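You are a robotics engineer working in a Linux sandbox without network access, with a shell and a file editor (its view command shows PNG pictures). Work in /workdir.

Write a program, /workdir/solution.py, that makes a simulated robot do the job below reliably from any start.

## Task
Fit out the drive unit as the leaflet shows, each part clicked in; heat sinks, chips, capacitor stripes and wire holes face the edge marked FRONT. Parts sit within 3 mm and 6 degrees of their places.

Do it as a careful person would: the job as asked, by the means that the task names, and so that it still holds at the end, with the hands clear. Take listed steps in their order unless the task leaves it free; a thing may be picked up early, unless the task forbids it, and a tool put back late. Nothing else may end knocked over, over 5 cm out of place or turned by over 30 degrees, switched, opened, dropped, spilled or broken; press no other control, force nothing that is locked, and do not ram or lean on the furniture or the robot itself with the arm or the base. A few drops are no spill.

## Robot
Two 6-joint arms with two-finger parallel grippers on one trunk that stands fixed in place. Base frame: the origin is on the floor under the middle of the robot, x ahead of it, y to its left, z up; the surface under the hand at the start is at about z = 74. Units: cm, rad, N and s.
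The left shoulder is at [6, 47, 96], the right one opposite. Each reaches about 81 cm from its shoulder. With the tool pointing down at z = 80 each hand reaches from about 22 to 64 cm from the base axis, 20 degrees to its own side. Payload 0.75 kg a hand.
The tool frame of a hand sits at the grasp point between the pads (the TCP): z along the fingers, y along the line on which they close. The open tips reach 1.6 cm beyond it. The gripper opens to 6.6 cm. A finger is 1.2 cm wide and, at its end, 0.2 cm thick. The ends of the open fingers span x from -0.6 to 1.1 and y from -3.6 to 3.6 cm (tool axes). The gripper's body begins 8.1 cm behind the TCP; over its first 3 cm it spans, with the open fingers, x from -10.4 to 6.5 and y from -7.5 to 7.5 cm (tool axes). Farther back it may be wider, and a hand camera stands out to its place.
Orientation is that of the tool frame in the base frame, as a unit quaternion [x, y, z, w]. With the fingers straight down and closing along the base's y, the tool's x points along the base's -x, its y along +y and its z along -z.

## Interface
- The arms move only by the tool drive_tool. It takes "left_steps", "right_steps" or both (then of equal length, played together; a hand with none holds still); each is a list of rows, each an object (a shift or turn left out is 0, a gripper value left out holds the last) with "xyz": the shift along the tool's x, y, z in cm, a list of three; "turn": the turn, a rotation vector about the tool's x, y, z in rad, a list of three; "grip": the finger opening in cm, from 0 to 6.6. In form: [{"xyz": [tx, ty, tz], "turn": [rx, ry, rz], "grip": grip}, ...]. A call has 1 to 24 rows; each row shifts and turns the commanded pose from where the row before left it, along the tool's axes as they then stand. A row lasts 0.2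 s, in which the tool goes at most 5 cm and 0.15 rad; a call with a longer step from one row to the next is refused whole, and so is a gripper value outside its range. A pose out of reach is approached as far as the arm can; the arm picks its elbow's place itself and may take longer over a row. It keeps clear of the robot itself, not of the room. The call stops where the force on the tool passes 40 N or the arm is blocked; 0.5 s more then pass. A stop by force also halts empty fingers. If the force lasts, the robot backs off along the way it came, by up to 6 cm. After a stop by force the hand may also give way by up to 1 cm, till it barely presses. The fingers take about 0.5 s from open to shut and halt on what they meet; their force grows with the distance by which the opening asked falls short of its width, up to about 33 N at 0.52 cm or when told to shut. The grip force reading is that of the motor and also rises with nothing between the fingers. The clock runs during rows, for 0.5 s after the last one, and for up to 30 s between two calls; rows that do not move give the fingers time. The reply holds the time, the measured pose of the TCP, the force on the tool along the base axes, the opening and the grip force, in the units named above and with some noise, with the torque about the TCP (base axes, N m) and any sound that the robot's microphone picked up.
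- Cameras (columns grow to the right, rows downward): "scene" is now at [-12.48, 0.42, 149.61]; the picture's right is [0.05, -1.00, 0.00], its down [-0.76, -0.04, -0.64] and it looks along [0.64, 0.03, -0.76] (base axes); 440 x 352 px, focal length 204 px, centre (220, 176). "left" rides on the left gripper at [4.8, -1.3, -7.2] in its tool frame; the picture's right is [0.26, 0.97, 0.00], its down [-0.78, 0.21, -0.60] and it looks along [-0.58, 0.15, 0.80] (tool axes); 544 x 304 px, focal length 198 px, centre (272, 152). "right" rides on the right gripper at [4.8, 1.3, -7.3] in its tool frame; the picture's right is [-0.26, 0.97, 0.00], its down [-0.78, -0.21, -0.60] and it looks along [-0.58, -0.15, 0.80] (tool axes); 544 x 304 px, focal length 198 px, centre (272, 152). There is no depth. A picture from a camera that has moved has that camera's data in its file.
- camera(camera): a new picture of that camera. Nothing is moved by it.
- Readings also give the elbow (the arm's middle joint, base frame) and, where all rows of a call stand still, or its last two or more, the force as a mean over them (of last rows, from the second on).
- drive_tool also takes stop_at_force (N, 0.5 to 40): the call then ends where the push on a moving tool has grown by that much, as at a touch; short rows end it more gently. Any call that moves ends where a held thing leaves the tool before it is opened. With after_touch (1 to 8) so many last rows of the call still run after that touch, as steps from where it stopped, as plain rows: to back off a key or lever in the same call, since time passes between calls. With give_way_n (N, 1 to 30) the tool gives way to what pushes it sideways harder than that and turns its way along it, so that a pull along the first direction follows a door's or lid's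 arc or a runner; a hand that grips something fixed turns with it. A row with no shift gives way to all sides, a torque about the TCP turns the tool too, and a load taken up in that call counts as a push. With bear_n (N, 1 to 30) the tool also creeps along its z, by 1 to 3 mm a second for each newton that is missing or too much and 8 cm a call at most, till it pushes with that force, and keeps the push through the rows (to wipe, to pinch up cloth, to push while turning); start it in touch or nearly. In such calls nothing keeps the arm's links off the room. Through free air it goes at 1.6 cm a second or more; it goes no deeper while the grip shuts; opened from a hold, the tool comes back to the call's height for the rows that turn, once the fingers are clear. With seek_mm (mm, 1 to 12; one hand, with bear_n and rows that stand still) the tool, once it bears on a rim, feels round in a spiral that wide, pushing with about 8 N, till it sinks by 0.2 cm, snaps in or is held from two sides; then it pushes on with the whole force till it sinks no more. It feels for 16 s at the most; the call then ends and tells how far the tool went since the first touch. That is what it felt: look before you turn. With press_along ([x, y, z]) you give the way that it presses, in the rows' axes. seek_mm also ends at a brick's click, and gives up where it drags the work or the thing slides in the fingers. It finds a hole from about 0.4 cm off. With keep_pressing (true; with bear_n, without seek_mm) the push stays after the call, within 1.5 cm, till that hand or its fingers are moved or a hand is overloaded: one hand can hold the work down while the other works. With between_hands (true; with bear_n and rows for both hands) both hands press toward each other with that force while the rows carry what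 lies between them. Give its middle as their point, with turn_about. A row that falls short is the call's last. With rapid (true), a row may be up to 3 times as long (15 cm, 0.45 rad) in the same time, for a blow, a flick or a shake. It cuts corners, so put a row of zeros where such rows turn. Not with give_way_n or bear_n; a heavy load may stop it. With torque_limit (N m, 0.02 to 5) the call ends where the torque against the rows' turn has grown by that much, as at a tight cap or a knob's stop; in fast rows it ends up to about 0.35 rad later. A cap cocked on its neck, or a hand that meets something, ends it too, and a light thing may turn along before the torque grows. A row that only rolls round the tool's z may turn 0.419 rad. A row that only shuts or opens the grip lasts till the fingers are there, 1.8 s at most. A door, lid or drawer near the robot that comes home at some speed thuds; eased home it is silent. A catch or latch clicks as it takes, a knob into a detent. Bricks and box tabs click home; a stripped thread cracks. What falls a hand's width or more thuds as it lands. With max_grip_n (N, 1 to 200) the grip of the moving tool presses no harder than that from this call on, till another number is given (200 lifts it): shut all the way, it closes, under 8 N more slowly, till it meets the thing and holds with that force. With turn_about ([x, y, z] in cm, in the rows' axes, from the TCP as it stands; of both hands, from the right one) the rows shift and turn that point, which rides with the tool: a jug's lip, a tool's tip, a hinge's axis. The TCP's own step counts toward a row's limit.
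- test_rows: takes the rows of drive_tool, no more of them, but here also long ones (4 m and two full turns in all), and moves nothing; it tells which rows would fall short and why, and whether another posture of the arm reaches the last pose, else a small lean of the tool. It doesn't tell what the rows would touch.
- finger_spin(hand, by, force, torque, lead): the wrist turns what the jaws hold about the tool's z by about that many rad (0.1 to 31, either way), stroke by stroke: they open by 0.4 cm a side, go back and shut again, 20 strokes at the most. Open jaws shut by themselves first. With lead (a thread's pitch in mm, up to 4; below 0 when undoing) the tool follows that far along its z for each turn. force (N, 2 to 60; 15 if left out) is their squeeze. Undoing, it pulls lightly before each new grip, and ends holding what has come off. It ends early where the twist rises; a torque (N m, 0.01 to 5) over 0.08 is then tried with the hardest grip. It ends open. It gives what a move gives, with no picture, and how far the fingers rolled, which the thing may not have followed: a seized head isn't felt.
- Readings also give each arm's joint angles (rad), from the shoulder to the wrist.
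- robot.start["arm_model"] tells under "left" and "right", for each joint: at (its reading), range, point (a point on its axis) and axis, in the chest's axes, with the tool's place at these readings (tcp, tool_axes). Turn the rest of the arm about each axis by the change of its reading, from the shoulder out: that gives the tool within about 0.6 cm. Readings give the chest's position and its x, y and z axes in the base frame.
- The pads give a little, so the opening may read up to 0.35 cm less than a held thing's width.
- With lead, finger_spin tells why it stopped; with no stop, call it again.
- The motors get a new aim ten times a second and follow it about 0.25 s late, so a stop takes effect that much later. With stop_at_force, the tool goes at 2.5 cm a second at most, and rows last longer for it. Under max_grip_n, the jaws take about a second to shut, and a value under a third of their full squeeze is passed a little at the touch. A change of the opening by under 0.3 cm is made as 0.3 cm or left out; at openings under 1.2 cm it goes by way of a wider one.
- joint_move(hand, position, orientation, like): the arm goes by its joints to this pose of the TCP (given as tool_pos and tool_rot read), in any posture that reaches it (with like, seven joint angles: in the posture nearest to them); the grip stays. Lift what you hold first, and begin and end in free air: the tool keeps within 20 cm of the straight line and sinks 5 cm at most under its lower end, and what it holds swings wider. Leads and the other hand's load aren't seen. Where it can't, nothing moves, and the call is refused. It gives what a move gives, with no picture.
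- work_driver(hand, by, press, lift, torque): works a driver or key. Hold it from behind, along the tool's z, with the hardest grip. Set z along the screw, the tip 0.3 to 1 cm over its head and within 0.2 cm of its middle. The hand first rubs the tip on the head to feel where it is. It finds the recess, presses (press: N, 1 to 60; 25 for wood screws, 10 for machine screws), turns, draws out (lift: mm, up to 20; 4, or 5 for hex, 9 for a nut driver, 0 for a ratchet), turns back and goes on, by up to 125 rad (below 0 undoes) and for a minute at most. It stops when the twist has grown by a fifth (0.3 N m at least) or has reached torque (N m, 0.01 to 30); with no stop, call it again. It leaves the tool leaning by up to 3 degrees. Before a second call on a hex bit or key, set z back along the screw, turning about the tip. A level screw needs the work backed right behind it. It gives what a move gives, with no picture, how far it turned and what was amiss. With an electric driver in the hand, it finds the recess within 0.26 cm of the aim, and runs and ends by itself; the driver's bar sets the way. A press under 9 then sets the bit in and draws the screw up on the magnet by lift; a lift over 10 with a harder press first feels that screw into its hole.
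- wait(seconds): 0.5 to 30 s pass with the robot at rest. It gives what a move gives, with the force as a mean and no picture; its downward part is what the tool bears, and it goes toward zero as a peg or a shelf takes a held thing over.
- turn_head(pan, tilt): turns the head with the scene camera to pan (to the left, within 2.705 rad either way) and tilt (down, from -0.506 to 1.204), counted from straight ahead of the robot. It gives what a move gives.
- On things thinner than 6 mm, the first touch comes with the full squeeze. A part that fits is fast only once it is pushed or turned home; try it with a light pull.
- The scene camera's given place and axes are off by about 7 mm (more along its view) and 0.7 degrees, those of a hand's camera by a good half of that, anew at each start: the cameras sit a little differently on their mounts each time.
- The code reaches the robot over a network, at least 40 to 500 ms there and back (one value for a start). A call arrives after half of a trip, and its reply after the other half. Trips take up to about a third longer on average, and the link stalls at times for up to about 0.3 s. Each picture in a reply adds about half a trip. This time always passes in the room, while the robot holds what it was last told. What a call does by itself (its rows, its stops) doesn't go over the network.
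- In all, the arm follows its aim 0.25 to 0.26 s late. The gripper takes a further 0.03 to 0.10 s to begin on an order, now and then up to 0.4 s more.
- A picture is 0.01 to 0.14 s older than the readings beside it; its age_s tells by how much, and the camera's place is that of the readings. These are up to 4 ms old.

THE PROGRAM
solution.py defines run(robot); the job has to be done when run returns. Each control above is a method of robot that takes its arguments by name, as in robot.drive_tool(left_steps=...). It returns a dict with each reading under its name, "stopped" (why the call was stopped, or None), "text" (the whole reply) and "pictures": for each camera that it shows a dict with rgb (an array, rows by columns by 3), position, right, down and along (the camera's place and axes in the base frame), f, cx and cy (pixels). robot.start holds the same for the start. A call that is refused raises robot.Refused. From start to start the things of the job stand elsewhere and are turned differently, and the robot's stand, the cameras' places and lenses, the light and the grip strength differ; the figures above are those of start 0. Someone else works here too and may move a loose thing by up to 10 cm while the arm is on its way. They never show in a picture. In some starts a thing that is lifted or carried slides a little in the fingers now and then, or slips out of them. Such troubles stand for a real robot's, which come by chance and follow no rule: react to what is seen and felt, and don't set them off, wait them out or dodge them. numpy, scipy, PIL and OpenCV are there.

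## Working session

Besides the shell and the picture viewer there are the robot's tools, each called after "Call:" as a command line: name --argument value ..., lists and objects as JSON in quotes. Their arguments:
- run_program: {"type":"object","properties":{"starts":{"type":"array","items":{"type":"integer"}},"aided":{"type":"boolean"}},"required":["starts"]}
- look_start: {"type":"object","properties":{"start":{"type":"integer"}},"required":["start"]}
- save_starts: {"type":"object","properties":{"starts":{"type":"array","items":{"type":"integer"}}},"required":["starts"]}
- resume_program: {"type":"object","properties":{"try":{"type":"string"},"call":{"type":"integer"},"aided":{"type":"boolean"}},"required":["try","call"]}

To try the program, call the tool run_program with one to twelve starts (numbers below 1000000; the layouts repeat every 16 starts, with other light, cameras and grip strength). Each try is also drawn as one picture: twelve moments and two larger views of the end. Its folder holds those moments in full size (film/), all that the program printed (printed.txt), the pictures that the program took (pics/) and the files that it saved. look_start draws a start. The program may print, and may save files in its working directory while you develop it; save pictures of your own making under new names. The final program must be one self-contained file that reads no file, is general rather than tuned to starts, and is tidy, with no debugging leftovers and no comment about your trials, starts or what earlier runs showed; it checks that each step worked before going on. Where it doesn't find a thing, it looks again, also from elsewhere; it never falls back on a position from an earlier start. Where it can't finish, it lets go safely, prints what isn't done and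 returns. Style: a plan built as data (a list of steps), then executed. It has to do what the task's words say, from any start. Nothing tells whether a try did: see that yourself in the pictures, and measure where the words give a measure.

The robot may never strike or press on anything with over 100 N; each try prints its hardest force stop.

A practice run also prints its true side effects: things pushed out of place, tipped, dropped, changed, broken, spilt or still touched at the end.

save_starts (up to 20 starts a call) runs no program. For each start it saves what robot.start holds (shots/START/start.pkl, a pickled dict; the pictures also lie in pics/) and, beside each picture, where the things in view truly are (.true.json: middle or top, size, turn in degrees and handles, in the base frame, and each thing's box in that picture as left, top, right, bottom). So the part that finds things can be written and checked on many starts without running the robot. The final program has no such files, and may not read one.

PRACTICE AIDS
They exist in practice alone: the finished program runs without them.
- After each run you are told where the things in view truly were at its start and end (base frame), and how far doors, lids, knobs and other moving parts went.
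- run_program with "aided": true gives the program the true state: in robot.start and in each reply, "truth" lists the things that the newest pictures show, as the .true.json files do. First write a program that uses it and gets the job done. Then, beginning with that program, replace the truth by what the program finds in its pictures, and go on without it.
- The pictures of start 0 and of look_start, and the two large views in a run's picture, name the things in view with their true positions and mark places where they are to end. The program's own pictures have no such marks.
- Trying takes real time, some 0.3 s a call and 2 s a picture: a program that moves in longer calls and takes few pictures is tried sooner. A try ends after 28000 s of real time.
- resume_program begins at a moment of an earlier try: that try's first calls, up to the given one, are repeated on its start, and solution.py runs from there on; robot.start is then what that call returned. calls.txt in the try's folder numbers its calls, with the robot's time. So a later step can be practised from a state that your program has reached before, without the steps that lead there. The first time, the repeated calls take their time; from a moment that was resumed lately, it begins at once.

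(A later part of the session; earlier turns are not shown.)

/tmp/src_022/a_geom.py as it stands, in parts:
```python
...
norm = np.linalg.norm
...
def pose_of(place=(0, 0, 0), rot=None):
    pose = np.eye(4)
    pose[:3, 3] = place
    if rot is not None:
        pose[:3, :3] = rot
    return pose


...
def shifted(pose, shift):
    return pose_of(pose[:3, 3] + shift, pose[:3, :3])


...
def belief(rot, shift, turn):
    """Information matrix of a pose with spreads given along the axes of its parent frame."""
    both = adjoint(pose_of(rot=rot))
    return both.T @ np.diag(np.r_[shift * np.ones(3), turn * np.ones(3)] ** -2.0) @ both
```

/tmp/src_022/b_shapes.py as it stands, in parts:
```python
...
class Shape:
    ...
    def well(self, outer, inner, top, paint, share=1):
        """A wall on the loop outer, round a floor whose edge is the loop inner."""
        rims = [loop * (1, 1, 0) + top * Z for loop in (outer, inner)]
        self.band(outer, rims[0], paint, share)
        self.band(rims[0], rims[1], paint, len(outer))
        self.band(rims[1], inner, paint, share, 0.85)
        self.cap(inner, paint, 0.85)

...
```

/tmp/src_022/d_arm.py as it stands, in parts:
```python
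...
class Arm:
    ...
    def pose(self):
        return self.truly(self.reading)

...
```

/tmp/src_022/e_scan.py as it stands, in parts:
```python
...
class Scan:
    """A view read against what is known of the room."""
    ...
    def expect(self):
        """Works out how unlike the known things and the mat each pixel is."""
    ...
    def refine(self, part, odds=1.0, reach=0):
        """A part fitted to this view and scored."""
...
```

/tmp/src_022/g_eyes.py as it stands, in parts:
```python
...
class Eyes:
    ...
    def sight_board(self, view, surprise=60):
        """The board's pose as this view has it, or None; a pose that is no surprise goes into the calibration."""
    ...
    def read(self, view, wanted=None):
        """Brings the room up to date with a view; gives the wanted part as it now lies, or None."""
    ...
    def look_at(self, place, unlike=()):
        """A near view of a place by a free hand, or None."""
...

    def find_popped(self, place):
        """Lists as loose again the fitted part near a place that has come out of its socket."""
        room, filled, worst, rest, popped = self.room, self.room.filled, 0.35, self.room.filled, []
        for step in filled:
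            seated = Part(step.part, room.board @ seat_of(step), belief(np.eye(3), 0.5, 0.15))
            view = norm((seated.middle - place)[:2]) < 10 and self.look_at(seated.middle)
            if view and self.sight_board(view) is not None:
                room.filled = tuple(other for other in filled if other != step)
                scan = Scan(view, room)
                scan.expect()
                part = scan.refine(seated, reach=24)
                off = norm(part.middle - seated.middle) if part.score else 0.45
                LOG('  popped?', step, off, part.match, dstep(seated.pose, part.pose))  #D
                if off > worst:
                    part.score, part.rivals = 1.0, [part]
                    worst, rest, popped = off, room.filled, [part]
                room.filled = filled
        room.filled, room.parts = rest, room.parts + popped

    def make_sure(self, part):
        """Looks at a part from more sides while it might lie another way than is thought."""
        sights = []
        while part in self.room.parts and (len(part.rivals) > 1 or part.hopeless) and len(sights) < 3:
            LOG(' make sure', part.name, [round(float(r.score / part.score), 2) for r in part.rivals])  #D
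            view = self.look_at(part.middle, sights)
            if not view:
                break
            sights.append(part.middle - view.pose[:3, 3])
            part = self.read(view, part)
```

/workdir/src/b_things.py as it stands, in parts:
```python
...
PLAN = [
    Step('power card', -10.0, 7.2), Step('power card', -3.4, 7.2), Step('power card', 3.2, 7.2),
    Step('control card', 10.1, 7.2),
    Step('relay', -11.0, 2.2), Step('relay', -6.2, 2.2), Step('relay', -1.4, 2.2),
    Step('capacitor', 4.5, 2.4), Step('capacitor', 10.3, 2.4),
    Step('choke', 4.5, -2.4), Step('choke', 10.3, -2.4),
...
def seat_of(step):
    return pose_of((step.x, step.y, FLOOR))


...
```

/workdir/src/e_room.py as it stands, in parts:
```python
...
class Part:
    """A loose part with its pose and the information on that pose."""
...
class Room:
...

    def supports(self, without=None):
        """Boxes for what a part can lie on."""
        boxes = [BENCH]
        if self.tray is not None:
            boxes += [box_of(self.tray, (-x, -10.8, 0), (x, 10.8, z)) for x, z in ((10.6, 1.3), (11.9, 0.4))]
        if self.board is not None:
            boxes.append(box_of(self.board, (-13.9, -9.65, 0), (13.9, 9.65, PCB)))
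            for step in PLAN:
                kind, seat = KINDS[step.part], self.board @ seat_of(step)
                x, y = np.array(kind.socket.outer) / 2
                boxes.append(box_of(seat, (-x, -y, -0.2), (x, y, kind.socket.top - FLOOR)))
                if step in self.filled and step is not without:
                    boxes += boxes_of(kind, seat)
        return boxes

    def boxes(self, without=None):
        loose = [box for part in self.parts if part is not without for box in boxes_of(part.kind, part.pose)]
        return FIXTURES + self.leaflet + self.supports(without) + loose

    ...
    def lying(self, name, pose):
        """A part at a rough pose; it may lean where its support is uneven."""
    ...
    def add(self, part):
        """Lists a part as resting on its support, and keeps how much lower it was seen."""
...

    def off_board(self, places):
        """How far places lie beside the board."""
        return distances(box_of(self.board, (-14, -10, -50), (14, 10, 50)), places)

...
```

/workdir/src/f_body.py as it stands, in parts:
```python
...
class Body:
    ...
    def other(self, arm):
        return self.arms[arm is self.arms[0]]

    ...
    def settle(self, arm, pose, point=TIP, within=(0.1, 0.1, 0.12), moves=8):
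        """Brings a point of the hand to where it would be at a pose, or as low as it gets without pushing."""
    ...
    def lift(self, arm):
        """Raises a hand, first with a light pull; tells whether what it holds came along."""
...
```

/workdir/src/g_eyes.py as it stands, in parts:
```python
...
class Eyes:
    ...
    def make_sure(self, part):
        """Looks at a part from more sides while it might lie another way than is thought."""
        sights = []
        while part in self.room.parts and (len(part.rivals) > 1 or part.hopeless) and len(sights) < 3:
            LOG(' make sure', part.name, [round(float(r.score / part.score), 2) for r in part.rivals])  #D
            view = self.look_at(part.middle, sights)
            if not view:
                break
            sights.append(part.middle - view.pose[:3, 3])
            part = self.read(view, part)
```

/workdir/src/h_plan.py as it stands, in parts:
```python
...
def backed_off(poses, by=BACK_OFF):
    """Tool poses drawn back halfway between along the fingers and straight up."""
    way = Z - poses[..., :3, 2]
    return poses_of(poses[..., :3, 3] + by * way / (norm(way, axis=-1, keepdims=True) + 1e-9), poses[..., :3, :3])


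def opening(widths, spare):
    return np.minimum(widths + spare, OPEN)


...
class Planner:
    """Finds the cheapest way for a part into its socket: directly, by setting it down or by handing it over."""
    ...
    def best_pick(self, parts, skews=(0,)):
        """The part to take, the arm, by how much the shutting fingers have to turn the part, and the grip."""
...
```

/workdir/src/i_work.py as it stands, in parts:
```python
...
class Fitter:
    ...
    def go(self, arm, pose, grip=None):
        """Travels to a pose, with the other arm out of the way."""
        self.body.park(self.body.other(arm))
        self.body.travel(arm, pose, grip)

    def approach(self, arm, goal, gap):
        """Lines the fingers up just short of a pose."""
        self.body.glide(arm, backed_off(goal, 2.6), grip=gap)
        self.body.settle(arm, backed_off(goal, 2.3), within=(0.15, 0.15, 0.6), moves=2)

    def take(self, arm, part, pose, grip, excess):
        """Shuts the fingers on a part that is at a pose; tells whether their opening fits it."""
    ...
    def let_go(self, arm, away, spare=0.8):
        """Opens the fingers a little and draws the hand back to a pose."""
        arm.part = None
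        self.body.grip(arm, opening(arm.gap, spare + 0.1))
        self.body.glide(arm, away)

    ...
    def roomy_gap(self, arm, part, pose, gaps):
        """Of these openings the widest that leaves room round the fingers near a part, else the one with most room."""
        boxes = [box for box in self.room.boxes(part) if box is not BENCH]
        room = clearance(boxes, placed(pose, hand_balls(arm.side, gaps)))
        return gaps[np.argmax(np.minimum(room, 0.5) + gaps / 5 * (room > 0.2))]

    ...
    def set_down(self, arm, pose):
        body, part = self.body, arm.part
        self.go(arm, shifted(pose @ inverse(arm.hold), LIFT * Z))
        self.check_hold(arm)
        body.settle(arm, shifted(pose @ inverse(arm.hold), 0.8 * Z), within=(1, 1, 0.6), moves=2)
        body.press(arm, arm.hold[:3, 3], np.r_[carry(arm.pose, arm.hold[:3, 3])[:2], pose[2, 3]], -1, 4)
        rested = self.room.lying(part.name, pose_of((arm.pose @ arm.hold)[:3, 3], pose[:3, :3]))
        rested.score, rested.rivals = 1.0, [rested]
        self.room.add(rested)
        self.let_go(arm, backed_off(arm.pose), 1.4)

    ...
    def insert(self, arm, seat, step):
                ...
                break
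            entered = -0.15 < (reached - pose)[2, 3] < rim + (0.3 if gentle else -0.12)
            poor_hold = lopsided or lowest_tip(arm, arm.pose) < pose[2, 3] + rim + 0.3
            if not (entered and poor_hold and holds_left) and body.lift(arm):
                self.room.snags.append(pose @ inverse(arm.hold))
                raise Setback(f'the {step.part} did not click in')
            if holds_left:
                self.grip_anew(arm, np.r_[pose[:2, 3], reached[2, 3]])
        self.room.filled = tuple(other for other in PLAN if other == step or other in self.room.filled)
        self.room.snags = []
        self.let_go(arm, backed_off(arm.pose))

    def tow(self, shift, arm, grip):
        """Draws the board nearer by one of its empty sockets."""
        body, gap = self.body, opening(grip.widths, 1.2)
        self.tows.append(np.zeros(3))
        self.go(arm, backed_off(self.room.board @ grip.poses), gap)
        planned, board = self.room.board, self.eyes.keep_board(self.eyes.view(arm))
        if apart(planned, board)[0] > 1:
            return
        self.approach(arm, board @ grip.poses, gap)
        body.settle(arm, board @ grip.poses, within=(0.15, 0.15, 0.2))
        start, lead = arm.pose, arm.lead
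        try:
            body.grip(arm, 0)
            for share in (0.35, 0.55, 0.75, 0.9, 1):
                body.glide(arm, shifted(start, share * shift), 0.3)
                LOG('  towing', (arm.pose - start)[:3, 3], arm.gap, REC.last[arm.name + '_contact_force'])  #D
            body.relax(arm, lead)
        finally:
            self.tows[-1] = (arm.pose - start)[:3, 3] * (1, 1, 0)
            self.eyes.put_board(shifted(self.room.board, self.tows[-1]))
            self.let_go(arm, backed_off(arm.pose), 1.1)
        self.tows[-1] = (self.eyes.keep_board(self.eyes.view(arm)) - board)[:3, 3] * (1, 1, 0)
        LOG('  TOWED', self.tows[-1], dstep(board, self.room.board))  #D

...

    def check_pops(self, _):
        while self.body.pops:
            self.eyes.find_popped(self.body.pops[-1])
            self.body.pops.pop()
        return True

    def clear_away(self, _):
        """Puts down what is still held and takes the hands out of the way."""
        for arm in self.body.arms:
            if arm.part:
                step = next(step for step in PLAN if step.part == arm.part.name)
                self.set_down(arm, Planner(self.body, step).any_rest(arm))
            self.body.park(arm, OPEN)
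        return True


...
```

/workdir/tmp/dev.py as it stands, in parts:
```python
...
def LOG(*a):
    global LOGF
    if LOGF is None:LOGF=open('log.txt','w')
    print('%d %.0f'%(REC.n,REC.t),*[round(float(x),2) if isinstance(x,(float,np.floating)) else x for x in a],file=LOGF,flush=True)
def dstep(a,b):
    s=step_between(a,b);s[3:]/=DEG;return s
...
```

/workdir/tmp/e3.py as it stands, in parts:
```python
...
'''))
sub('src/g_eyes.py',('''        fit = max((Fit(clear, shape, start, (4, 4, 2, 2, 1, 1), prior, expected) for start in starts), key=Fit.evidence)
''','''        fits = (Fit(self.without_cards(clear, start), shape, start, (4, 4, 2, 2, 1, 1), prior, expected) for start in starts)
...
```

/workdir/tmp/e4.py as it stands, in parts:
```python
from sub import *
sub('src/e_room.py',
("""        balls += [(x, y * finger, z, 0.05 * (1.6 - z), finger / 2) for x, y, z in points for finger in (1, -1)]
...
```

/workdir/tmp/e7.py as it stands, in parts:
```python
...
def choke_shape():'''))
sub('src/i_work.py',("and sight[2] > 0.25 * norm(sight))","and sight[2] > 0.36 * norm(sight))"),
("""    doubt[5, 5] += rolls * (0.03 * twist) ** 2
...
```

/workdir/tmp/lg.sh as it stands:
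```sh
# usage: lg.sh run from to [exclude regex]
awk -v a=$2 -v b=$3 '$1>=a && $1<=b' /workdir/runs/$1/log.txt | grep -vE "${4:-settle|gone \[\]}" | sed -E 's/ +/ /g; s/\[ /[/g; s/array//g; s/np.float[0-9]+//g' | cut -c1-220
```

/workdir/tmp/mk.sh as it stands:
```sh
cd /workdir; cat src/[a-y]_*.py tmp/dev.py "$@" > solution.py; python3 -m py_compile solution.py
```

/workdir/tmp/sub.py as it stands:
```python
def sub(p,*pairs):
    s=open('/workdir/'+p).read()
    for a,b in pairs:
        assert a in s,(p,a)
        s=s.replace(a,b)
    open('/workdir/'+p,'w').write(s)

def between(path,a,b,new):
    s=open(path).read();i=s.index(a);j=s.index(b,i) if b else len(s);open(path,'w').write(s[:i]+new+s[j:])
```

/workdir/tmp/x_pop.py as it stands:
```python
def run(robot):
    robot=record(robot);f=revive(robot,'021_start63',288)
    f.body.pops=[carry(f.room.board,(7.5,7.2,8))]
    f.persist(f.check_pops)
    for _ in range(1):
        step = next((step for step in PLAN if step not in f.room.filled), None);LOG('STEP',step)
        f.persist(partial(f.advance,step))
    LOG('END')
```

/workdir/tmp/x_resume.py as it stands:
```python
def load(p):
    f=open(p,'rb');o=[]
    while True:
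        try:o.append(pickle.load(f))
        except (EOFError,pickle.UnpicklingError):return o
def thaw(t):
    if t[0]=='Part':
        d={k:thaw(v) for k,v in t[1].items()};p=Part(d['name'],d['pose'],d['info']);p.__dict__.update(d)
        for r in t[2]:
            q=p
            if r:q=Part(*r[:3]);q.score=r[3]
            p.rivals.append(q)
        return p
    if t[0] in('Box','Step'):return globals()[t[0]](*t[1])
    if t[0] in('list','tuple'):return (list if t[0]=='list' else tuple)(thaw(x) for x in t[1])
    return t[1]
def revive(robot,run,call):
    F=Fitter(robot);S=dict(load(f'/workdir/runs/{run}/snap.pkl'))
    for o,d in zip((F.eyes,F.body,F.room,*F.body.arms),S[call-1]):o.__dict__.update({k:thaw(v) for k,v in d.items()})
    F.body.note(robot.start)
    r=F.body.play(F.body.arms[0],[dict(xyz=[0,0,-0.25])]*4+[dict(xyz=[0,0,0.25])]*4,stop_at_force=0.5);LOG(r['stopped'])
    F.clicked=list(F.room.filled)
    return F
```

```bash
cd /workdir && cut -c1-200 runs/024_start63/log.txt; sed -n 1,140p src/e_scan.py
```

```text
1 423    << ["stopped in row 2 (left hand): the force on the tool changed by as much as was asked; the commanded pose now lies on the row's line, as far along as the tool got"]
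1 423 stopped in row 2 (left hand): the force on the tool changed by as much as was asked; the commanded pose now lies on the row's line, as far along as the tool got
3 425   board 0.68 5.91 [-0.02 -0.07 -0.05  0.24 -0.24  0.01]
3 425   popped? Step(part='power card', x=3.2, y=7.2) 0.45 0.38 [-0.6  -0.01  0.21  6.52  1.26  2.16]
5 427   board 0.77 4.61 [-0.08 -0.03 -0.04  0.19 -0.08 -0.19]
5 427   popped? Step(part='control card', x=10.1, y=7.2) 0.21 0.84 [-0.2   0.03  0.14  2.23  1.14  0.31]
5 427 STEP Step(part='power card', x=3.2, y=7.2)
5 427  plan 0 3.03 pick 0.08 skew 0.0 right close[0. 1. 0.] along[ 0.  0. -1.] tip[ 0.  -0.5  3.4]
7 429   board 0.68 1.88 [ 0.04  0.01 -0.03  0.19 -0.24 -0.15]
7 429   wanted ('power card', 0.73, 2.6, array([-0.4 , -0.84,  0.35, -1.75, -0.27, -4.03]), 2)
7 429   gone []
7 429  make sure power card [1.0, 0.92]
9 431   board 0.68 2.0 [ 0.01  0.01 -0.06  0.22 -0.15  0.05]
9 431   wanted ('power card', 0.83, 2.9, array([-0.28,  0.03,  0.07,  0.32, -3.19, -0.58]), 2)
9 431   gone []
9 431  make sure power card [1.0, 0.88]
11 437   board 0.56 5.8 [-0.06 -0.05 -0.11  0.24  0.01 -0.16]
11 437   wanted None
11 437   gone []
11 437   blob [47.23 -6.46 77.9 ] None
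# ---------------------------------------------------------------- telling things by their colours

# How much darker and brighter than its paint a surface may look, as logarithms.
SHADES = dict(mat=(-0.42, 0.3), steel=(-0.7, 0.3), white=(-0.55, 0.3), fin=(-1.2, 0.5), sleeve=(-0.6, 0.12),
              hole=(-1, 0.5), tan=(-1.0, 0.2), copper=(-0.9, 0.25), black=(-0.8, 0.25), navy=(-0.7, 0.35))
FACES = [np.eye(3), rot_x(np.pi), rot_x(np.pi / 2), rot_y(np.pi / 2), rot_x(-np.pi / 2), rot_y(-np.pi / 2)]
Blob = namedtuple('Blob', 'place pixel names whole')


def tones_of(rgb):
    return np.log(np.asarray(rgb, 'f') + 12) @ np.array([[1, -0.5, 1 / 3], [-1, -0.5, 1 / 3], [0, 1, 1 / 3]], 'f')


def misfit(tones, paint, glare=0):
    """How unlike a paint, with this much of a lamp mirrored in it, each pixel is, from 0 to 5."""
    u, v, light = tones_of(np.hypot(PAINT[paint], glare * np.array(PAINT['white'])))
    vivid, (darkest, brightest) = np.hypot(u, v), SHADES.get(paint, (-0.7, 0.2))
    axes = np.array([[u, v, 0], [-v, u, 0], [0, 0, vivid]]) / vivid / [[0.05 + 0.2 * vivid], [0.035 + 0.07 * vivid], [0.1]]
    off = np.abs(cv2.transform(tones, np.c_[axes, -axes @ (u, v, light + (darkest + brightest) / 2)]))
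    off[..., 2] = (off[..., 2] - 5 * (brightest - darkest)).clip(0)
    return np.minimum(cv2.transform(off * off, np.full((1, 3), 0.5)), 5)


def opened(mask, size):
    return cv2.morphologyEx(mask.astype(np.uint8), cv2.MORPH_OPEN, np.ones((size, size), np.uint8))


def islands(mask, least=1):
    """The pixel places of each connected area, the largest first."""
    _, labels, stats, _ = cv2.connectedComponentsWithStats(mask.astype(np.uint8))
    order = 1 + np.argsort(-stats[1:, cv2.CC_STAT_AREA])
    return [np.argwhere(labels == i)[:, ::-1] + 0.5 for i in order if stats[i, cv2.CC_STAT_AREA] >= least]


def hull_of(pixels, like):
    return cv2.fillConvexPoly(np.zeros(like.shape, np.uint8), cv2.convexHull(pixels.astype(np.int32)), 1)


def rests_of(kind):
    """The ways a part can lie."""
    if kind.sort == 'capacitor':
        return FACES[:2] + [FACES[2] @ rot_z(roll) for roll in np.arange(6) * np.pi / 3]
    if kind.paint == 'navy':
        return FACES[::2]
    return FACES[:{1: 6, 2: 4, 4: 3}[kind.turns]]


class Scan:
    """A view read against what is known of the room."""

    def __init__(self, view, room):
        self.view, self.room = view, room
        rgb = blur(view.rgb.astype('f'), 0.5)
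        red, green, blue = (few := rgb[::3, ::3].reshape(-1, 3)).T
        bluish = few[(blue > 1.15 * red) & (blue < 2 * red) & (green > 1.08 * red) & (blue > green) & (blue > 70)]
        tones = tones_of(rgb * np.float32(PAINT['mat'] / np.median(np.vstack([bluish, [PAINT['mat']] * 300]), 0)))
        self.misfits = {paint: misfit(tones, paint) for paint in PAINT}
        for paint, glare in itertools.product(('blue', 'red', 'yellow', 'orange', 'green', 'steel'), (0.4, 0.62)):
            self.misfits[paint] = np.minimum(self.misfits[paint], misfit(tones, paint, glare) + 0.7)
        self.misfits['fin'] = np.min([self.misfits[mirrored] for mirrored in ('fin', 'steel', 'sleeve', 'mat')], 0)
        patches = islands(opened(self.misfits['mat'] < 1, 5), 300)
        self.mat = hull_of(np.vstack(patches + [np.zeros((0 if patches else 1, 2))]), view.free)
        self.known = self.near = self.ground = None

    def expect(self):
        """Works out how unlike the known things and the mat each pixel is."""
        view, shape = self.view, self.room.shape()
        faces, self.near = view.draw(carry(inverse(view.pose), shape.quads))
        paints = np.r_[0, np.array([list(PAINT).index(p) for p in shape.paints])[shape.patch]][faces]
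        self.ground = np.full(faces.shape, 5, 'f')
        for i in np.flatnonzero(np.bincount(paints.ravel())):
            np.minimum(self.ground, self.misfits[list(PAINT)[i]], self.ground, where=grow(np.uint8(paints == i), 2) > 0)
        self.known = self.mat | (paints > 0)
        for box in self.room.leaflet + [STAND]:
            self.known &= view.draw(carry(inverse(view.pose), quads_of(box)))[1] <= self.near
        self.ground[self.known == 0] = 1.5

    def blobs(self, afar=False):
        """The spots that nothing known accounts for."""
        view = self.view
        self.expect()
        usable = self.known * (view.free > 0)
        likest = np.min([self.misfits[paint] for paint in {kind.paint for kind in KINDS.values()} | {'black', 'steel'}], 0)
        odd = (self.ground > (3.5 if afar else likest + 2)) * usable
        edge = grow(np.pad(np.uint8(view.free[1:-1, 1:-1] == 0), 1, constant_values=1), 3)
        unknown = grow(1 - self.known, 3)
        odd = opened(odd, 2) if afar else opened(cv2.morphologyEx(odd, cv2.MORPH_CLOSE, np.ones((3, 3))), 3)
        blobs = []
        for pixels in islands(odd, 6):
            pixel = pixels.mean(0)
            place = view.places(pixel, TABLE + 1.5)
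            place = view.places(pixel, self.room.heights(place[None])[0] + 1.5)
            u, v = pixels.T.astype(int)
            each = (carry(inverse(view.pose), place)[2] / view.f) ** 2
            areas = {name: (self.misfits[kind.paint][v, u] < 2).sum() * each for name, kind in KINDS.items()}
            names = [name for name in KINDS if areas[name] > max(0.25 * max(areas.values()), 0.2)]
            if len(u) * each > 1.2:
                whole = not edge[v, u].any() and unknown[v, u].mean() < 0.2
                blobs.append(Blob(place, pixel, names or ['capacitor'], whole))
        return blobs

    def hides(self, part, near):
        """Where a known thing is well in front of a part that has these inverse depths."""
        return self.near > near * (1 + self.near * (0.3 if part.kind.sort == 'card' and part.pose[2, 2] > 0.9 else 1.2))

    def shown(self, part):
        """Row, column and paint of the pixels at which a part is in sight."""
        view, shape, pose = self.view, part.shape, inverse(self.view.pose) @ part.pose
        faces, near = view.draw(carry(pose, shape.quads))
        v, u = np.nonzero(faces * ~self.hides(part, near) * view.free)
        return v, u, np.array(shape.paints)[shape.patch[faces[v, u] - 1]]

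    def lacks(self, part):
        """Whether a part ought to be in plain sight and is not."""
        v, u, paints = self.shown(part)
        there = grow(opened(self.misfits[part.kind.paint] < 3, 2), 2)[v, u][paints == part.kind.paint]
        whole = len(there) > 250 and min(u.min(), v.min(), self.view.width - u.max(), self.view.height - v.max()) > 5
        return whole and there.mean() < 0.2

    def guesses(self, name, pixel):
        """Rough poses of a part near a pixel, each after its score and the name."""
        view, kind = self.view, KINDS[name]
        shape, camera = kind.shape, inverse(view.pose)
        around = circle(0, 0, 1.2, 0, 6) + view.places(pixel, TABLE + 2)
        levels = set(self.room.heights(around).round(1))
        levels |= {TABLE + 0.4} if TABLE + 1.3 in levels else set()
        size = view.f * norm(shape.high - shape.low) / max(carry(camera, around[0])[2], 6)
        scale = max(1, round(size / 26))
        reach, half = 8, int(0.7 * size / scale) + 1
        paints = sorted(set(shape.paints))
        maps = np.dstack([shrink(cv2.getRectSubPix((self.ground - self.misfits[paint]) * view.free,
                                                   (2 * scale * (half + reach),) * 2, tuple(pixel - 0.5)), scale) for paint in paints])
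        windows = np.lib.stride_tricks.sliding_window_view(maps, (2 * half, 2 * half, len(paints)))
        inks = np.vstack([np.zeros(len(paints)), np.array(shape.paints)[shape.patch, None] == paints]).astype('f')
        centre = (np.array([view.cx, view.cy]) - pixel) / scale + half
        lies = [(rot_z(yaw * DEG) @ rest, floor - ((shape.quads - shape.middle) @ rest[2]).min())
                for floor in levels for rest in rests_of(kind)
                for yaw in range(0, 360 // kind.turns if abs(rest[2, 2]) > 0.5 else 360, 15)]
        stamps = []
        for rot, height in lies:
```

```bash
cd /workdir && cat > tmp/e8.py <<'E'
from sub import *
between('src/g_eyes.py',"    def find_popped(self, place):","    def make_sure(self, part):",'''    def find_popped(self, place):
        """The step whose part, of those near a place, sits worst in its socket; None if all sit well."""
        offs = {None: 0.35}
        for step in self.room.filled:
            seated = Part(step.part, self.room.board @ seat_of(step), belief(np.eye(3), 0.5, 0.15))
            view = norm((seated.middle - place)[:2]) < 10 and self.look_at(seated.middle)
            if view and self.sight_board(view) is not None:
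                scan = Scan(view, copy(self.room))
                scan.room.mark(step, False)
                scan.expect()
                part = scan.refine(seated, reach=24)
                offs[step] = norm(part.middle - seated.middle) if part.score else 0.45
                LOG('  popped?', step, offs[step], part.match, dstep(seated.pose, part.pose))  #D
        return max(offs, key=offs.get)

''')
sub('src/e_room.py',("    def supports(self, without=None):",'''    def mark(self, step, filled):
        self.filled = tuple(other for other in PLAN if (filled if other == step else other in self.filled))

    def supports(self):'''),
("if step in self.filled and step is not without:","if step in self.filled:"),
("self.supports(without) + loose","self.supports() + loose"))
sub('src/i_work.py',
("""        self.room.filled = tuple(other for other in PLAN if other == step or other in self.room.filled)
""","""        self.room.mark(step, True)
"""),
("""        while self.body.pops:
            self.eyes.find_popped(self.body.pops[-1])
            self.body.pops.pop()
        return True
""",'''        """After a pop, takes the part that has come loose out of its socket, to be fitted again."""
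        step = self.body.pops and self.eyes.find_popped(self.body.pops[-1])
        del self.body.pops[-1:]
        if step:
            self.take_out(step)
        return bool(step) or not self.body.pops
'''),
("    def tow(self, shift, arm, grip):",'''    def take_out(self, step):
        """Lifts a part out of its socket, unless it proves to be fast there."""
        self.room.mark(step, False)
        part = self.room.lying(step.part, shifted(self.room.board @ seat_of(step), 0.3 * Z))
        _, arm, _, grip = Planner(self.body, step).best_pick([part])
        goal = part.pose @ grip.poses
        gap = self.roomy_gap(arm, part, goal, opening(grip.widths, np.array([2.5, 1.6, 1.0])))
        self.go(arm, backed_off(goal), gap)
        self.approach(arm, goal, gap)
        self.body.settle(arm, goal)
        self.unsure = self.take(arm, part, part.pose, grip, 0.5) and self.body.lift(arm)
        if not self.unsure:
            self.room.mark(step, bool(arm.part))
            self.let_go(arm, backed_off(goal))

    def tow(self, shift, arm, grip):'''))
E
PYTHONPATH=tmp python3 tmp/e8.py; grep -n "supports(" src/*.py; sed -i 's/    F.body.note(robot.start)/    F.body.note(robot.start);F.eyes.hints=[]/' tmp/x_resume.py; sh tmp/mk.sh tmp/x_resume.py tmp/x_pop.py
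```

```text
src/e_room.py:138:    def supports(self):
src/e_room.py:155:        return FIXTURES + self.leaflet + self.supports() + loose
src/e_room.py:160:        for box in self.supports():
```

Call:
resume_program --try "021_start63" --call 285 --aided true

```text
start 63: the program ran to its end; ended at 1340 s after 514 calls; force stops 0; side effects: none; picture: runs/025_start63/film.png
truly, at the start (base frame, cm): drive unit middle [39.0, -5.0, 76.0], turned -90.0 degrees; power card middle [47.5, 32.0, 77.0], turned -90.0 degrees; power card middle [47.5, 25.0, 77.0], turned -90.0 degrees; power card middle [47.5, 18.0, 77.0], turned -90.0 degrees; control card middle [42.0, 22.0, 77.0], turned -90.0 degrees; relay middle [53.9, 11.1, 75.8], turned -36.0 degrees; relay middle [45.4, 45.5, 75.8], turned -34.0 degrees; relay middle [27.5, 12.3, 75.8], turned -136.0 degrees; capacitor middle [53.8, -21.7, 76.0], turned 103.0 degrees; capacitor middle [29.7, -34.7, 76.0], turned -83.0 degrees; choke middle [41.2, -49.5, 75.2], turned -139.0 degrees; choke middle [55.9, -30.9, 75.2], turned -18.0 degrees; blue fuse middle [55.0, 6.0, 74.4], turned 94.0 degrees; red fuse middle [47.2, 38.2, 74.7], turned 71.0 degrees; yellow fuse middle [25.7, 0.6, 74.4], turned -142.0 degrees; five-way terminal block middle [56.1, -13.8, 75.3], turned -62.0 degrees
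truly, at the end (base frame, cm): drive unit middle [38.8, -4.9, 76.0], turned -90.0 degrees; power card middle [45.4, 5.0, 79.3], turned -90.0 degrees; power card middle [45.3, -8.2, 79.3], turned -91.0 degrees; power card middle [45.4, -1.5, 79.3], turned -90.0 degrees; control card middle [45.6, -15.1, 79.2], turned -90.0 degrees; relay middle [53.9, 11.1, 75.8], turned -36.0 degrees; relay middle [45.4, 45.5, 75.8], turned -34.0 degrees; relay middle [27.5, 12.3, 75.8], turned -136.0 degrees; capacitor middle [53.8, -21.7, 76.0], turned 103.0 degrees; capacitor middle [29.7, -34.7, 76.0], turned -83.0 degrees; choke middle [41.2, -49.5, 75.2], turned -139.0 degrees; choke middle [55.9, -30.9, 75.2], turned -18.0 degrees; yellow fuse middle [25.7, 0.6, 74.4], turned -142.0 degrees; three-way terminal block middle [20.4, -5.3, 75.3], turned -68.0 degrees; five-way terminal block middle [56.1, -13.8, 75.3], turned -62.0 degrees; four-way terminal block middle [45.7, -37.0, 75.3], turned 175.0 degrees
```

```bash
cd /workdir && sh tmp/mk.sh; sh tmp/lg.sh 025_start63 1 110 'blob|gone|tray|board|look at' | cut -c1-170 | head -90; grep -E "SETBACK|SEEN|<<" runs/025_start63/log.txt | cut -c1-120 | tail -20
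```

```text
1 423 << ["stopped in row 2 (left hand): the force on the tool changed by as much as was asked; the commanded pose now lies on the row's line, as far along as the tool go
1 423 stopped in row 2 (left hand): the force on the tool changed by as much as was asked; the commanded pose now lies on the row's line, as far along as the tool got
3 425 popped? Step(part='power card', x=3.2, y=7.2) 0.45 0.34 [1.46 0.25 -1.08 -8.37 11.14 2.53]
5 427 popped? Step(part='control card', x=10.1, y=7.2) 0.17 0.87 [-0.14 -0.01 0.08 2.05 0.7 0.47]
5 427 plan 0 0.17 pick 0.08 skew 0.0 right close[0. 1. 0.] along[0. 0. -1.] tip[0. -0.5 3.4]
7 431 settle [-0.08 -0.08 -0.43] [0.16 -0.2 -0.19]
7 431 settle [-0.08 -0.08 -2.73] [0.16 -0.2 -0.19]
8 433 touch 21.1 1.69
9 434 settle [0.19 -0.26 -0.91] [0.45 -0.26 1.24]
10 435 touch 13.0 0.95
11 437 settle [0.14 -0.23 -0.15] [0.51 -0.33 0.43]
12 438 touch 10.1 0.12
13 439 settle [0.15 -0.2 0.09] [0.59 -0.25 0.59]
14 440 settle [0.15 -0.2 0.09] [0.59 -0.25 0.59]
15 441 settle [0.12 -0.17 0.08] [0.67 -0.16 0.75]
16 442 settle [0.09 -0.16 0.07] [0.75 -0.24 0.59]
17 443 shut 0.11 1.23 [-0.09 -0.03 -2.06 -0.57 0.07 -0.46]
19 446 STEP Step(part='power card', x=3.2, y=7.2)
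23 451 slot power card 1 [38.2 33.39 76.89] 0.24 -3.66
25 454 slot power card 0 [47.17 32.17 76.85] 0.1 -1.82
25 454 slot power card 0 [46.71 25.33 77.05] 0.56 -1.83
25 454 slot power card 1 [45.11 34. 76.9 ] 0.41 -4.1
31 462 slot power card 2 [30.64 18.45 76.69] 0.09 -2.58
31 462 slot power card 3 [37.62 17.63 76.43] 0.18 -3.89
31 462 slot power card 3 [32.85 17.24 77.05] 0.29 -4.02
62 517 slot power card 1 [31.86 33.37 76.9 ] 0.19 -3.89
62 517 slot power card 2 [31.54 32.68 77.05] 0.51 -3.75
68 529 slot power card 0 [46.48 33.02 77.16] 0.15 -0.31
68 529 slot power card 1 [37.97 34.61 77.16] 0.53 -4.04
68 529 slot power card 1 [45.14 35.16 76.61] 0.46 -3.74
74 538 slot power card 0 [46.8 33.8 77.18] 0.58 -3.43
74 538 slot power card 1 [45.54 34.13 77.18] 0.52 -4.0
78 544 slot power card 1 [33.26 35.78 76.98] 0.26 -2.09
78 544 slot power card 2 [31.99 25.23 77.08] 0.37 -3.92
78 544 slot power card 2 [32.26 32.94 76.96] 0.3 -3.87
78 544 slot power card 3 [30.84 17.35 76.87] 0.31 -2.21
80 547 slot power card 0 [47.96 32.73 76.49] 0.11 -1.58
80 547 slot power card 0 [48.21 24.96 76.46] 0.22 -1.67
80 547 slot power card 0 [47.78 17.94 76.7 ] 0.16 -2.62
80 547 slot power card 1 [32.2 33.73 76.91] 0.42 -1.94
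80 547 slot power card 1 [38.23 34.16 76.77] 0.45 -2.01
80 547 slot power card 1 [45.27 33.94 76.53] 0.27 -1.73
80 547 slot power card 2 [30.44 33.44 76.83] 0.26 -1.66
82 550 slot power card 0 [46.69 32.72 76.79] 0.32 -3.79
82 550 slot power card 0 [47.39 25.69 77. ] 0.65 -4.13
82 550 slot power card 1 [46.41 35.21 76.91] 0.32 -1.12
86 557 slot power card 2 [30.95 19.2 76.62] 0.02 -4.11
86 557 slot power card 2 [30.75 24.95 77.25] 0.74 -4.08
86 557 slot power card 3 [31.65 18.12 76.78] 0.44 -2.19
89 565 slot power card 0 [47.45 25.18 76.64] 0.24 -1.59
89 565 slot power card 0 [47.36 17.91 76.79] 0.2 -1.78
89 565 slot power card 2 [29.8 25.85 76.55] 0.29 -1.69
89 565 slot power card 3 [46.65 18.03 76.69] 0.14 -3.04
89 565 slot power card 3 [37.98 17.54 76.76] 0.37 -3.31
89 565 slot power card 3 [33.09 17.16 77.07] 0.57 -3.67
91 568 slot power card 0 [47.97 33.59 77. ] 0.31 -2.94
91 568 slot power card 0 [47.43 26.92 76.8 ] 0.27 -2.27
91 568 slot power card 0 [47.77 17.85 76.8 ] 0.39 -2.98
91 568 slot power card 1 [46. 32.9 76.46] 0.18 -1.75
91 568 slot power card 3 [47.13 16.93 76.67] 0.36 -3.92
101 592 slot power card 3 [47.5 16.73 77.12] 0.24 -3.76
101 592 slot power card 3 [37.89 16.27 77.18] 0.82 -4.13
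1 423    << ["stopped in row 2 (left hand): the force on the tool changed by as much as was asked; the commanded pose no
139 658 SETBACK no power card is in sight
278 924 SETBACK no power card is in sight
409 1162 SETBACK no power card is in sight
510 1335    << ['heard: snap']
512 1337   SEEN power card True [ 0.02  0.01 -0.03 -0.2   0.05 -0.49] lean 5.08 [('true', array([ 0.1, -0.7,  0.1]), -1.
```

```bash
cd /workdir && cat > tmp/e9.py <<'E'
from sub import *
between('src/g_eyes.py',"    def find_popped(self, place):","    def make_sure(self, part):",'''    def find_popped(self, place):
        """Lists as loose again the part near a place that sits worst in its socket, unless all sit well."""
        misfits = []
        for step in self.room.filled:
            seated = Part(step.part, self.room.board @ seat_of(step), belief(np.eye(3), 0.5, 0.15))
            view = norm((seated.middle - place)[:2]) < 10 and self.look_at(seated.middle)
            if view and self.sight_board(view) is not None:
                scan = Scan(view, copy(self.room))
                scan.room.mark(step, False)
                scan.expect()
                seen = scan.refine(seated, reach=24)
                misfits.append((norm(seen.middle - seated.middle) if seen.score else 0.45, step))
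                LOG('  popped?', misfits[-1], seen.match, dstep(seated.pose, seen.pose))  #D
        off, step = max(misfits, default=(0, None))
        if off > 0.35:
            self.room.mark(step, False)
            self.lost.append(self.room.put(step.part, self.room.board @ seat_of(step)).middle)

''')
sub('src/g_eyes.py',("""            part = self.read(view, part)
""","""            seen = self.read(view, part)
            if not seen and part.looks > 1 and not part.hopeless:
                self.room.parts = [other for other in self.room.parts if norm(other.middle - part.middle) > 1] + [part]
            part = seen or part
"""))
sub('src/e_room.py',("    def off_board(self, places):",'''    def put(self, name, pose):
        """Lists a part that has been left at a pose."""
        part = self.lying(name, pose)
        part.score, part.rivals = 1.0, [part]
        self.add(part)
        return part

    def off_board(self, places):'''))
between('src/i_work.py',"    def take_out(self, step):","    def tow(self, shift","")
between('src/i_work.py',"    def check_pops(self, _):","    def clear_away",'''    def check_pops(self, _):
        while self.body.pops:
            self.eyes.find_popped(self.body.pops[-1])
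            self.body.pops.pop()
        return True

''')
sub('src/i_work.py',("""        rested = self.room.lying(part.name, pose_of((arm.pose @ arm.hold)[:3, 3], pose[:3, :3]))
        rested.score, rested.rivals = 1.0, [rested]
        self.room.add(rested)
""","""        self.room.put(part.name, pose_of((arm.pose @ arm.hold)[:3, 3], pose[:3, :3]))
"""))
E
PYTHONPATH=tmp python3 tmp/e9.py; sed -n '/def refine/,/def slab/p' src/e_scan.py; sh tmp/mk.sh tmp/x_resume.py tmp/x_pop.py
```

```text
    def refine(self, part, odds=1.0, reach=0):
        """A part fitted to this view and scored."""
        view, pose = self.view, inverse(self.view.pose) @ part.pose
        near = grow(view.draw(carry(pose, part.shape.quads))[1], 3)
        clear = view.without((near > 0) & self.hides(part, near))
        start = slide(clear, part.shape, pose, 2, reach)[1] if reach else pose
        fit = Fit(clear, part.shape, start, (2, 2, 1, 1, 1), part.info, pose)
        part = Part(part.name, view.pose @ fit.pose, part.info + fit.info)
        v, u, paints = self.shown(part)
        gain = self.ground[v, u].sum() - sum(self.misfits[paint][v, u] @ (paints == paint) for paint in set(paints))
        part.match, part.gain = fit.match, gain / (len(u) + 30)
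        if fit.match > 0.55 and gain > 0.9 * (len(u) + 30):
            part.score = odds * (gain + 4 * fit.evidence()) * (1.04 if part.pose[2, 2] > 0.9 else 1)
        return part

    def follow(self, part, odds=1.0):
        """A part that is known from another view, fitted to this one."""
        info = np.linalg.inv(np.linalg.inv(part.info) + np.diag(np.repeat((0.35, 0.8 * DEG), 3) ** 2))
        return self.refine(Part(part.name, part.pose, info), odds, 14)

    def recognise(self, names, pixel, earlier=None):
        """The part that lies at a pixel, with the rivals that are nearly as likely; or None."""
        rough = sorted((guess for name in names for guess in self.guesses(name, pixel)), key=lambda guess: -guess[0])
        chosen = []
        for score, name, pose in rough:
            if len(chosen) == 10 or score <= 0.75 * rough[0][0]:
                break
            part = self.room.lying(name, pose)
            if not any(part.like(other, 0.4) for other in chosen):
                chosen.append(part)
        found = [self.refine(part, 0.9) for part in chosen]
        found += [self.follow(rival, rival.score / earlier.score) for rival in earlier.rivals] if earlier else []
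        found.sort(key=lambda part: -part.score)
        if not found or found[0].score <= 0:
            return None
        for part in found:
            if part.score > 0.82 * found[0].score and not any(part.like(other, 0.15) for other in found[0].rivals):
                found[0].rivals.append(part)
        found[0].looks = earlier.looks + 1 if earlier else 1
        return found[0]

    def slab(self, shape, paints, height, turns, last=None):
```

Call:
resume_program --try "021_start63" --call 285 --aided true

```text
start 63: the program ran to its end; ended at 1084 s after 380 calls; force stops 0; side effects: none; picture: runs/026_start63/film.png
truly, at the start (base frame, cm): drive unit middle [39.0, -5.0, 76.0], turned -90.0 degrees; power card middle [47.5, 32.0, 77.0], turned -90.0 degrees; power card middle [47.5, 25.0, 77.0], turned -90.0 degrees; power card middle [47.5, 18.0, 77.0], turned -90.0 degrees; control card middle [42.0, 22.0, 77.0], turned -90.0 degrees; relay middle [53.9, 11.1, 75.8], turned -36.0 degrees; relay middle [45.4, 45.5, 75.8], turned -34.0 degrees; relay middle [27.5, 12.3, 75.8], turned -136.0 degrees; capacitor middle [53.8, -21.7, 76.0], turned 103.0 degrees; capacitor middle [29.7, -34.7, 76.0], turned -83.0 degrees; choke middle [41.2, -49.5, 75.2], turned -139.0 degrees; choke middle [55.9, -30.9, 75.2], turned -18.0 degrees; blue fuse middle [55.0, 6.0, 74.4], turned 94.0 degrees; red fuse middle [47.2, 38.2, 74.7], turned 71.0 degrees; yellow fuse middle [25.7, 0.6, 74.4], turned -142.0 degrees; five-way terminal block middle [56.1, -13.8, 75.3], turned -62.0 degrees
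truly, at the end (base frame, cm): drive unit middle [38.8, -4.9, 76.0], turned -90.0 degrees; power card middle [45.4, 5.0, 79.3], turned -90.0 degrees; power card middle [45.3, -8.2, 79.2], turned -91.0 degrees; power card middle [45.3, -1.6, 79.3], turned -90.0 degrees; control card middle [45.5, -15.1, 79.2], turned -90.0 degrees; relay middle [53.9, 11.1, 75.8], turned -36.0 degrees; relay middle [45.4, 45.5, 75.8], turned -34.0 degrees; relay middle [27.5, 12.3, 75.8], turned -136.0 degrees; capacitor middle [47.7, -22.4, 76.0], turned 102.0 degrees; capacitor middle [29.7, -34.7, 76.0], turned -83.0 degrees; choke middle [41.2, -49.5, 75.2], turned -139.0 degrees; choke middle [55.9, -30.9, 75.2], turned -18.0 degrees; blue fuse middle [55.0, 6.0, 74.4], turned 94.0 degrees; red fuse middle [47.2, 38.2, 74.7], turned 71.0 degrees; yellow fuse middle [25.7, 0.6, 74.4], turned -142.0 degrees; three-way terminal block middle [20.4, -5.3, 75.3], turned -68.0 degrees
```

```bash
cd /workdir; sh tmp/mk.sh; sh tmp/lg.sh 026_start63 2 400 'blob|gone|tray|board|look at|slot|settle|press' | cut -c1-170 | head -50
```

```text
3 425 popped? (0.45, Step(part='power card', x=3.2, y=7.2)) 0.33 [1.5 0.23 -1.01 -8.54 10.81 2.41]
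5 427 popped? ((0.15759458222186432), Step(part='control card', x=10.1, y=7.2)) 0.88 [-0.15 -0.03 0.05 1.98 1.07 0.4 ]
5 427 STEP Step(part='power card', x=3.2, y=7.2)
5 427 plan 0 0.77 pick 0.08 skew 0.0 right close[0. 1. 0.] along[0. 0. -1.] tip[0. -0.5 3.4]
7 429 wanted None
7 429 SETBACK the power card is not where it was
117 622 SETBACK no power card is in sight
156 695 plan 1 5.96 pick 0.23 skew 0.0 left close[0. -1. 0.] along[0.97 0. 0.26] tip[-1.1 -0.5 4. ]
159 706 wanted None
159 706 SETBACK the power card is not where it was
267 901 SETBACK no power card is in sight
323 999 plan 1 4.42 pick 0.13 skew 0.0 right close[0. 1. 0.] along[0.13 0. -0.99] tip[1.7 -0.5 3.4]
326 1011 wanted ('power card', 0.71, 2.8, ([0.13, 0.11, 0.07, -0.05, -2.56, 4.06]), 1)
326 1011 cost 0.13 0.16 sunk 0.0
329 1017 shut 1.26 1.23 [-0.3 -0.35 0.15 -0.56 0.32 -0.13]
332 1021 hold firm 0.75 5166 loose 0.77 5620 [0.2 -0.02 -0.04 -0.16 -2.12 0.26]
332 1021 move 0 0.34 0
334 1023 hold firm 0.78 6337 loose 0.78 6393 [0.09 -0.01 -0.02 -0.03 -0.99 0.16]
336 1025 hold firm 0.79 6449 loose 0.79 6462 [0.03 -0. -0.01 -0.01 -0.32 0.02]
337 1027 over [-0.08 0.1 2.11 0.41 0.38 0.17]
353 1044 SEEN power card False [0.07 -0.04 0.85 -0.27 -0.1 -0.53] lean 2.42 [('true', ([0.7, -0.8, 0.9]), -1.0, 1)]
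355 1048 SETBACK the power card did not click in
359 1053 hold firm 0.72 3014 loose 0.8 3857 [0.5 0.01 0. 0.09 0.06 -0.17]
359 1053 hold firm 0.8 3857 loose 0.81 3863 [0. 0. -0. 0. -0. -0.01]
359 1053 INSPECTED [0.58 -0.06 -0.02 -0.86 -0.64 0.27]
359 1053 move 0 1.78 0
361 1062 hold firm 0.91 7651 loose 0.91 7650 [-0. 0. -0. 0.02 0. 0.01]
363 1064 hold firm 0.9 7357 loose 0.9 7365 [-0. -0. 0. -0. 0.04 -0. ]
364 1066 over [0.06 0.09 1.7 0.34 -0.11 -0.05]
376 1079 << ['heard: snap']
378 1081 SEEN power card True [-0.01 0.04 -0.03 0.26 -0.37 -0.07] lean 1.01 [('true', ([0.1, -0.7, 0. ]), -1.0, 0)]
380 1084 END
```

```bash
cd /workdir && sh tmp/mk.sh && rm -rf /tmp/src_027 && cp -r src /tmp/src_027
```

```text
(no output)
```

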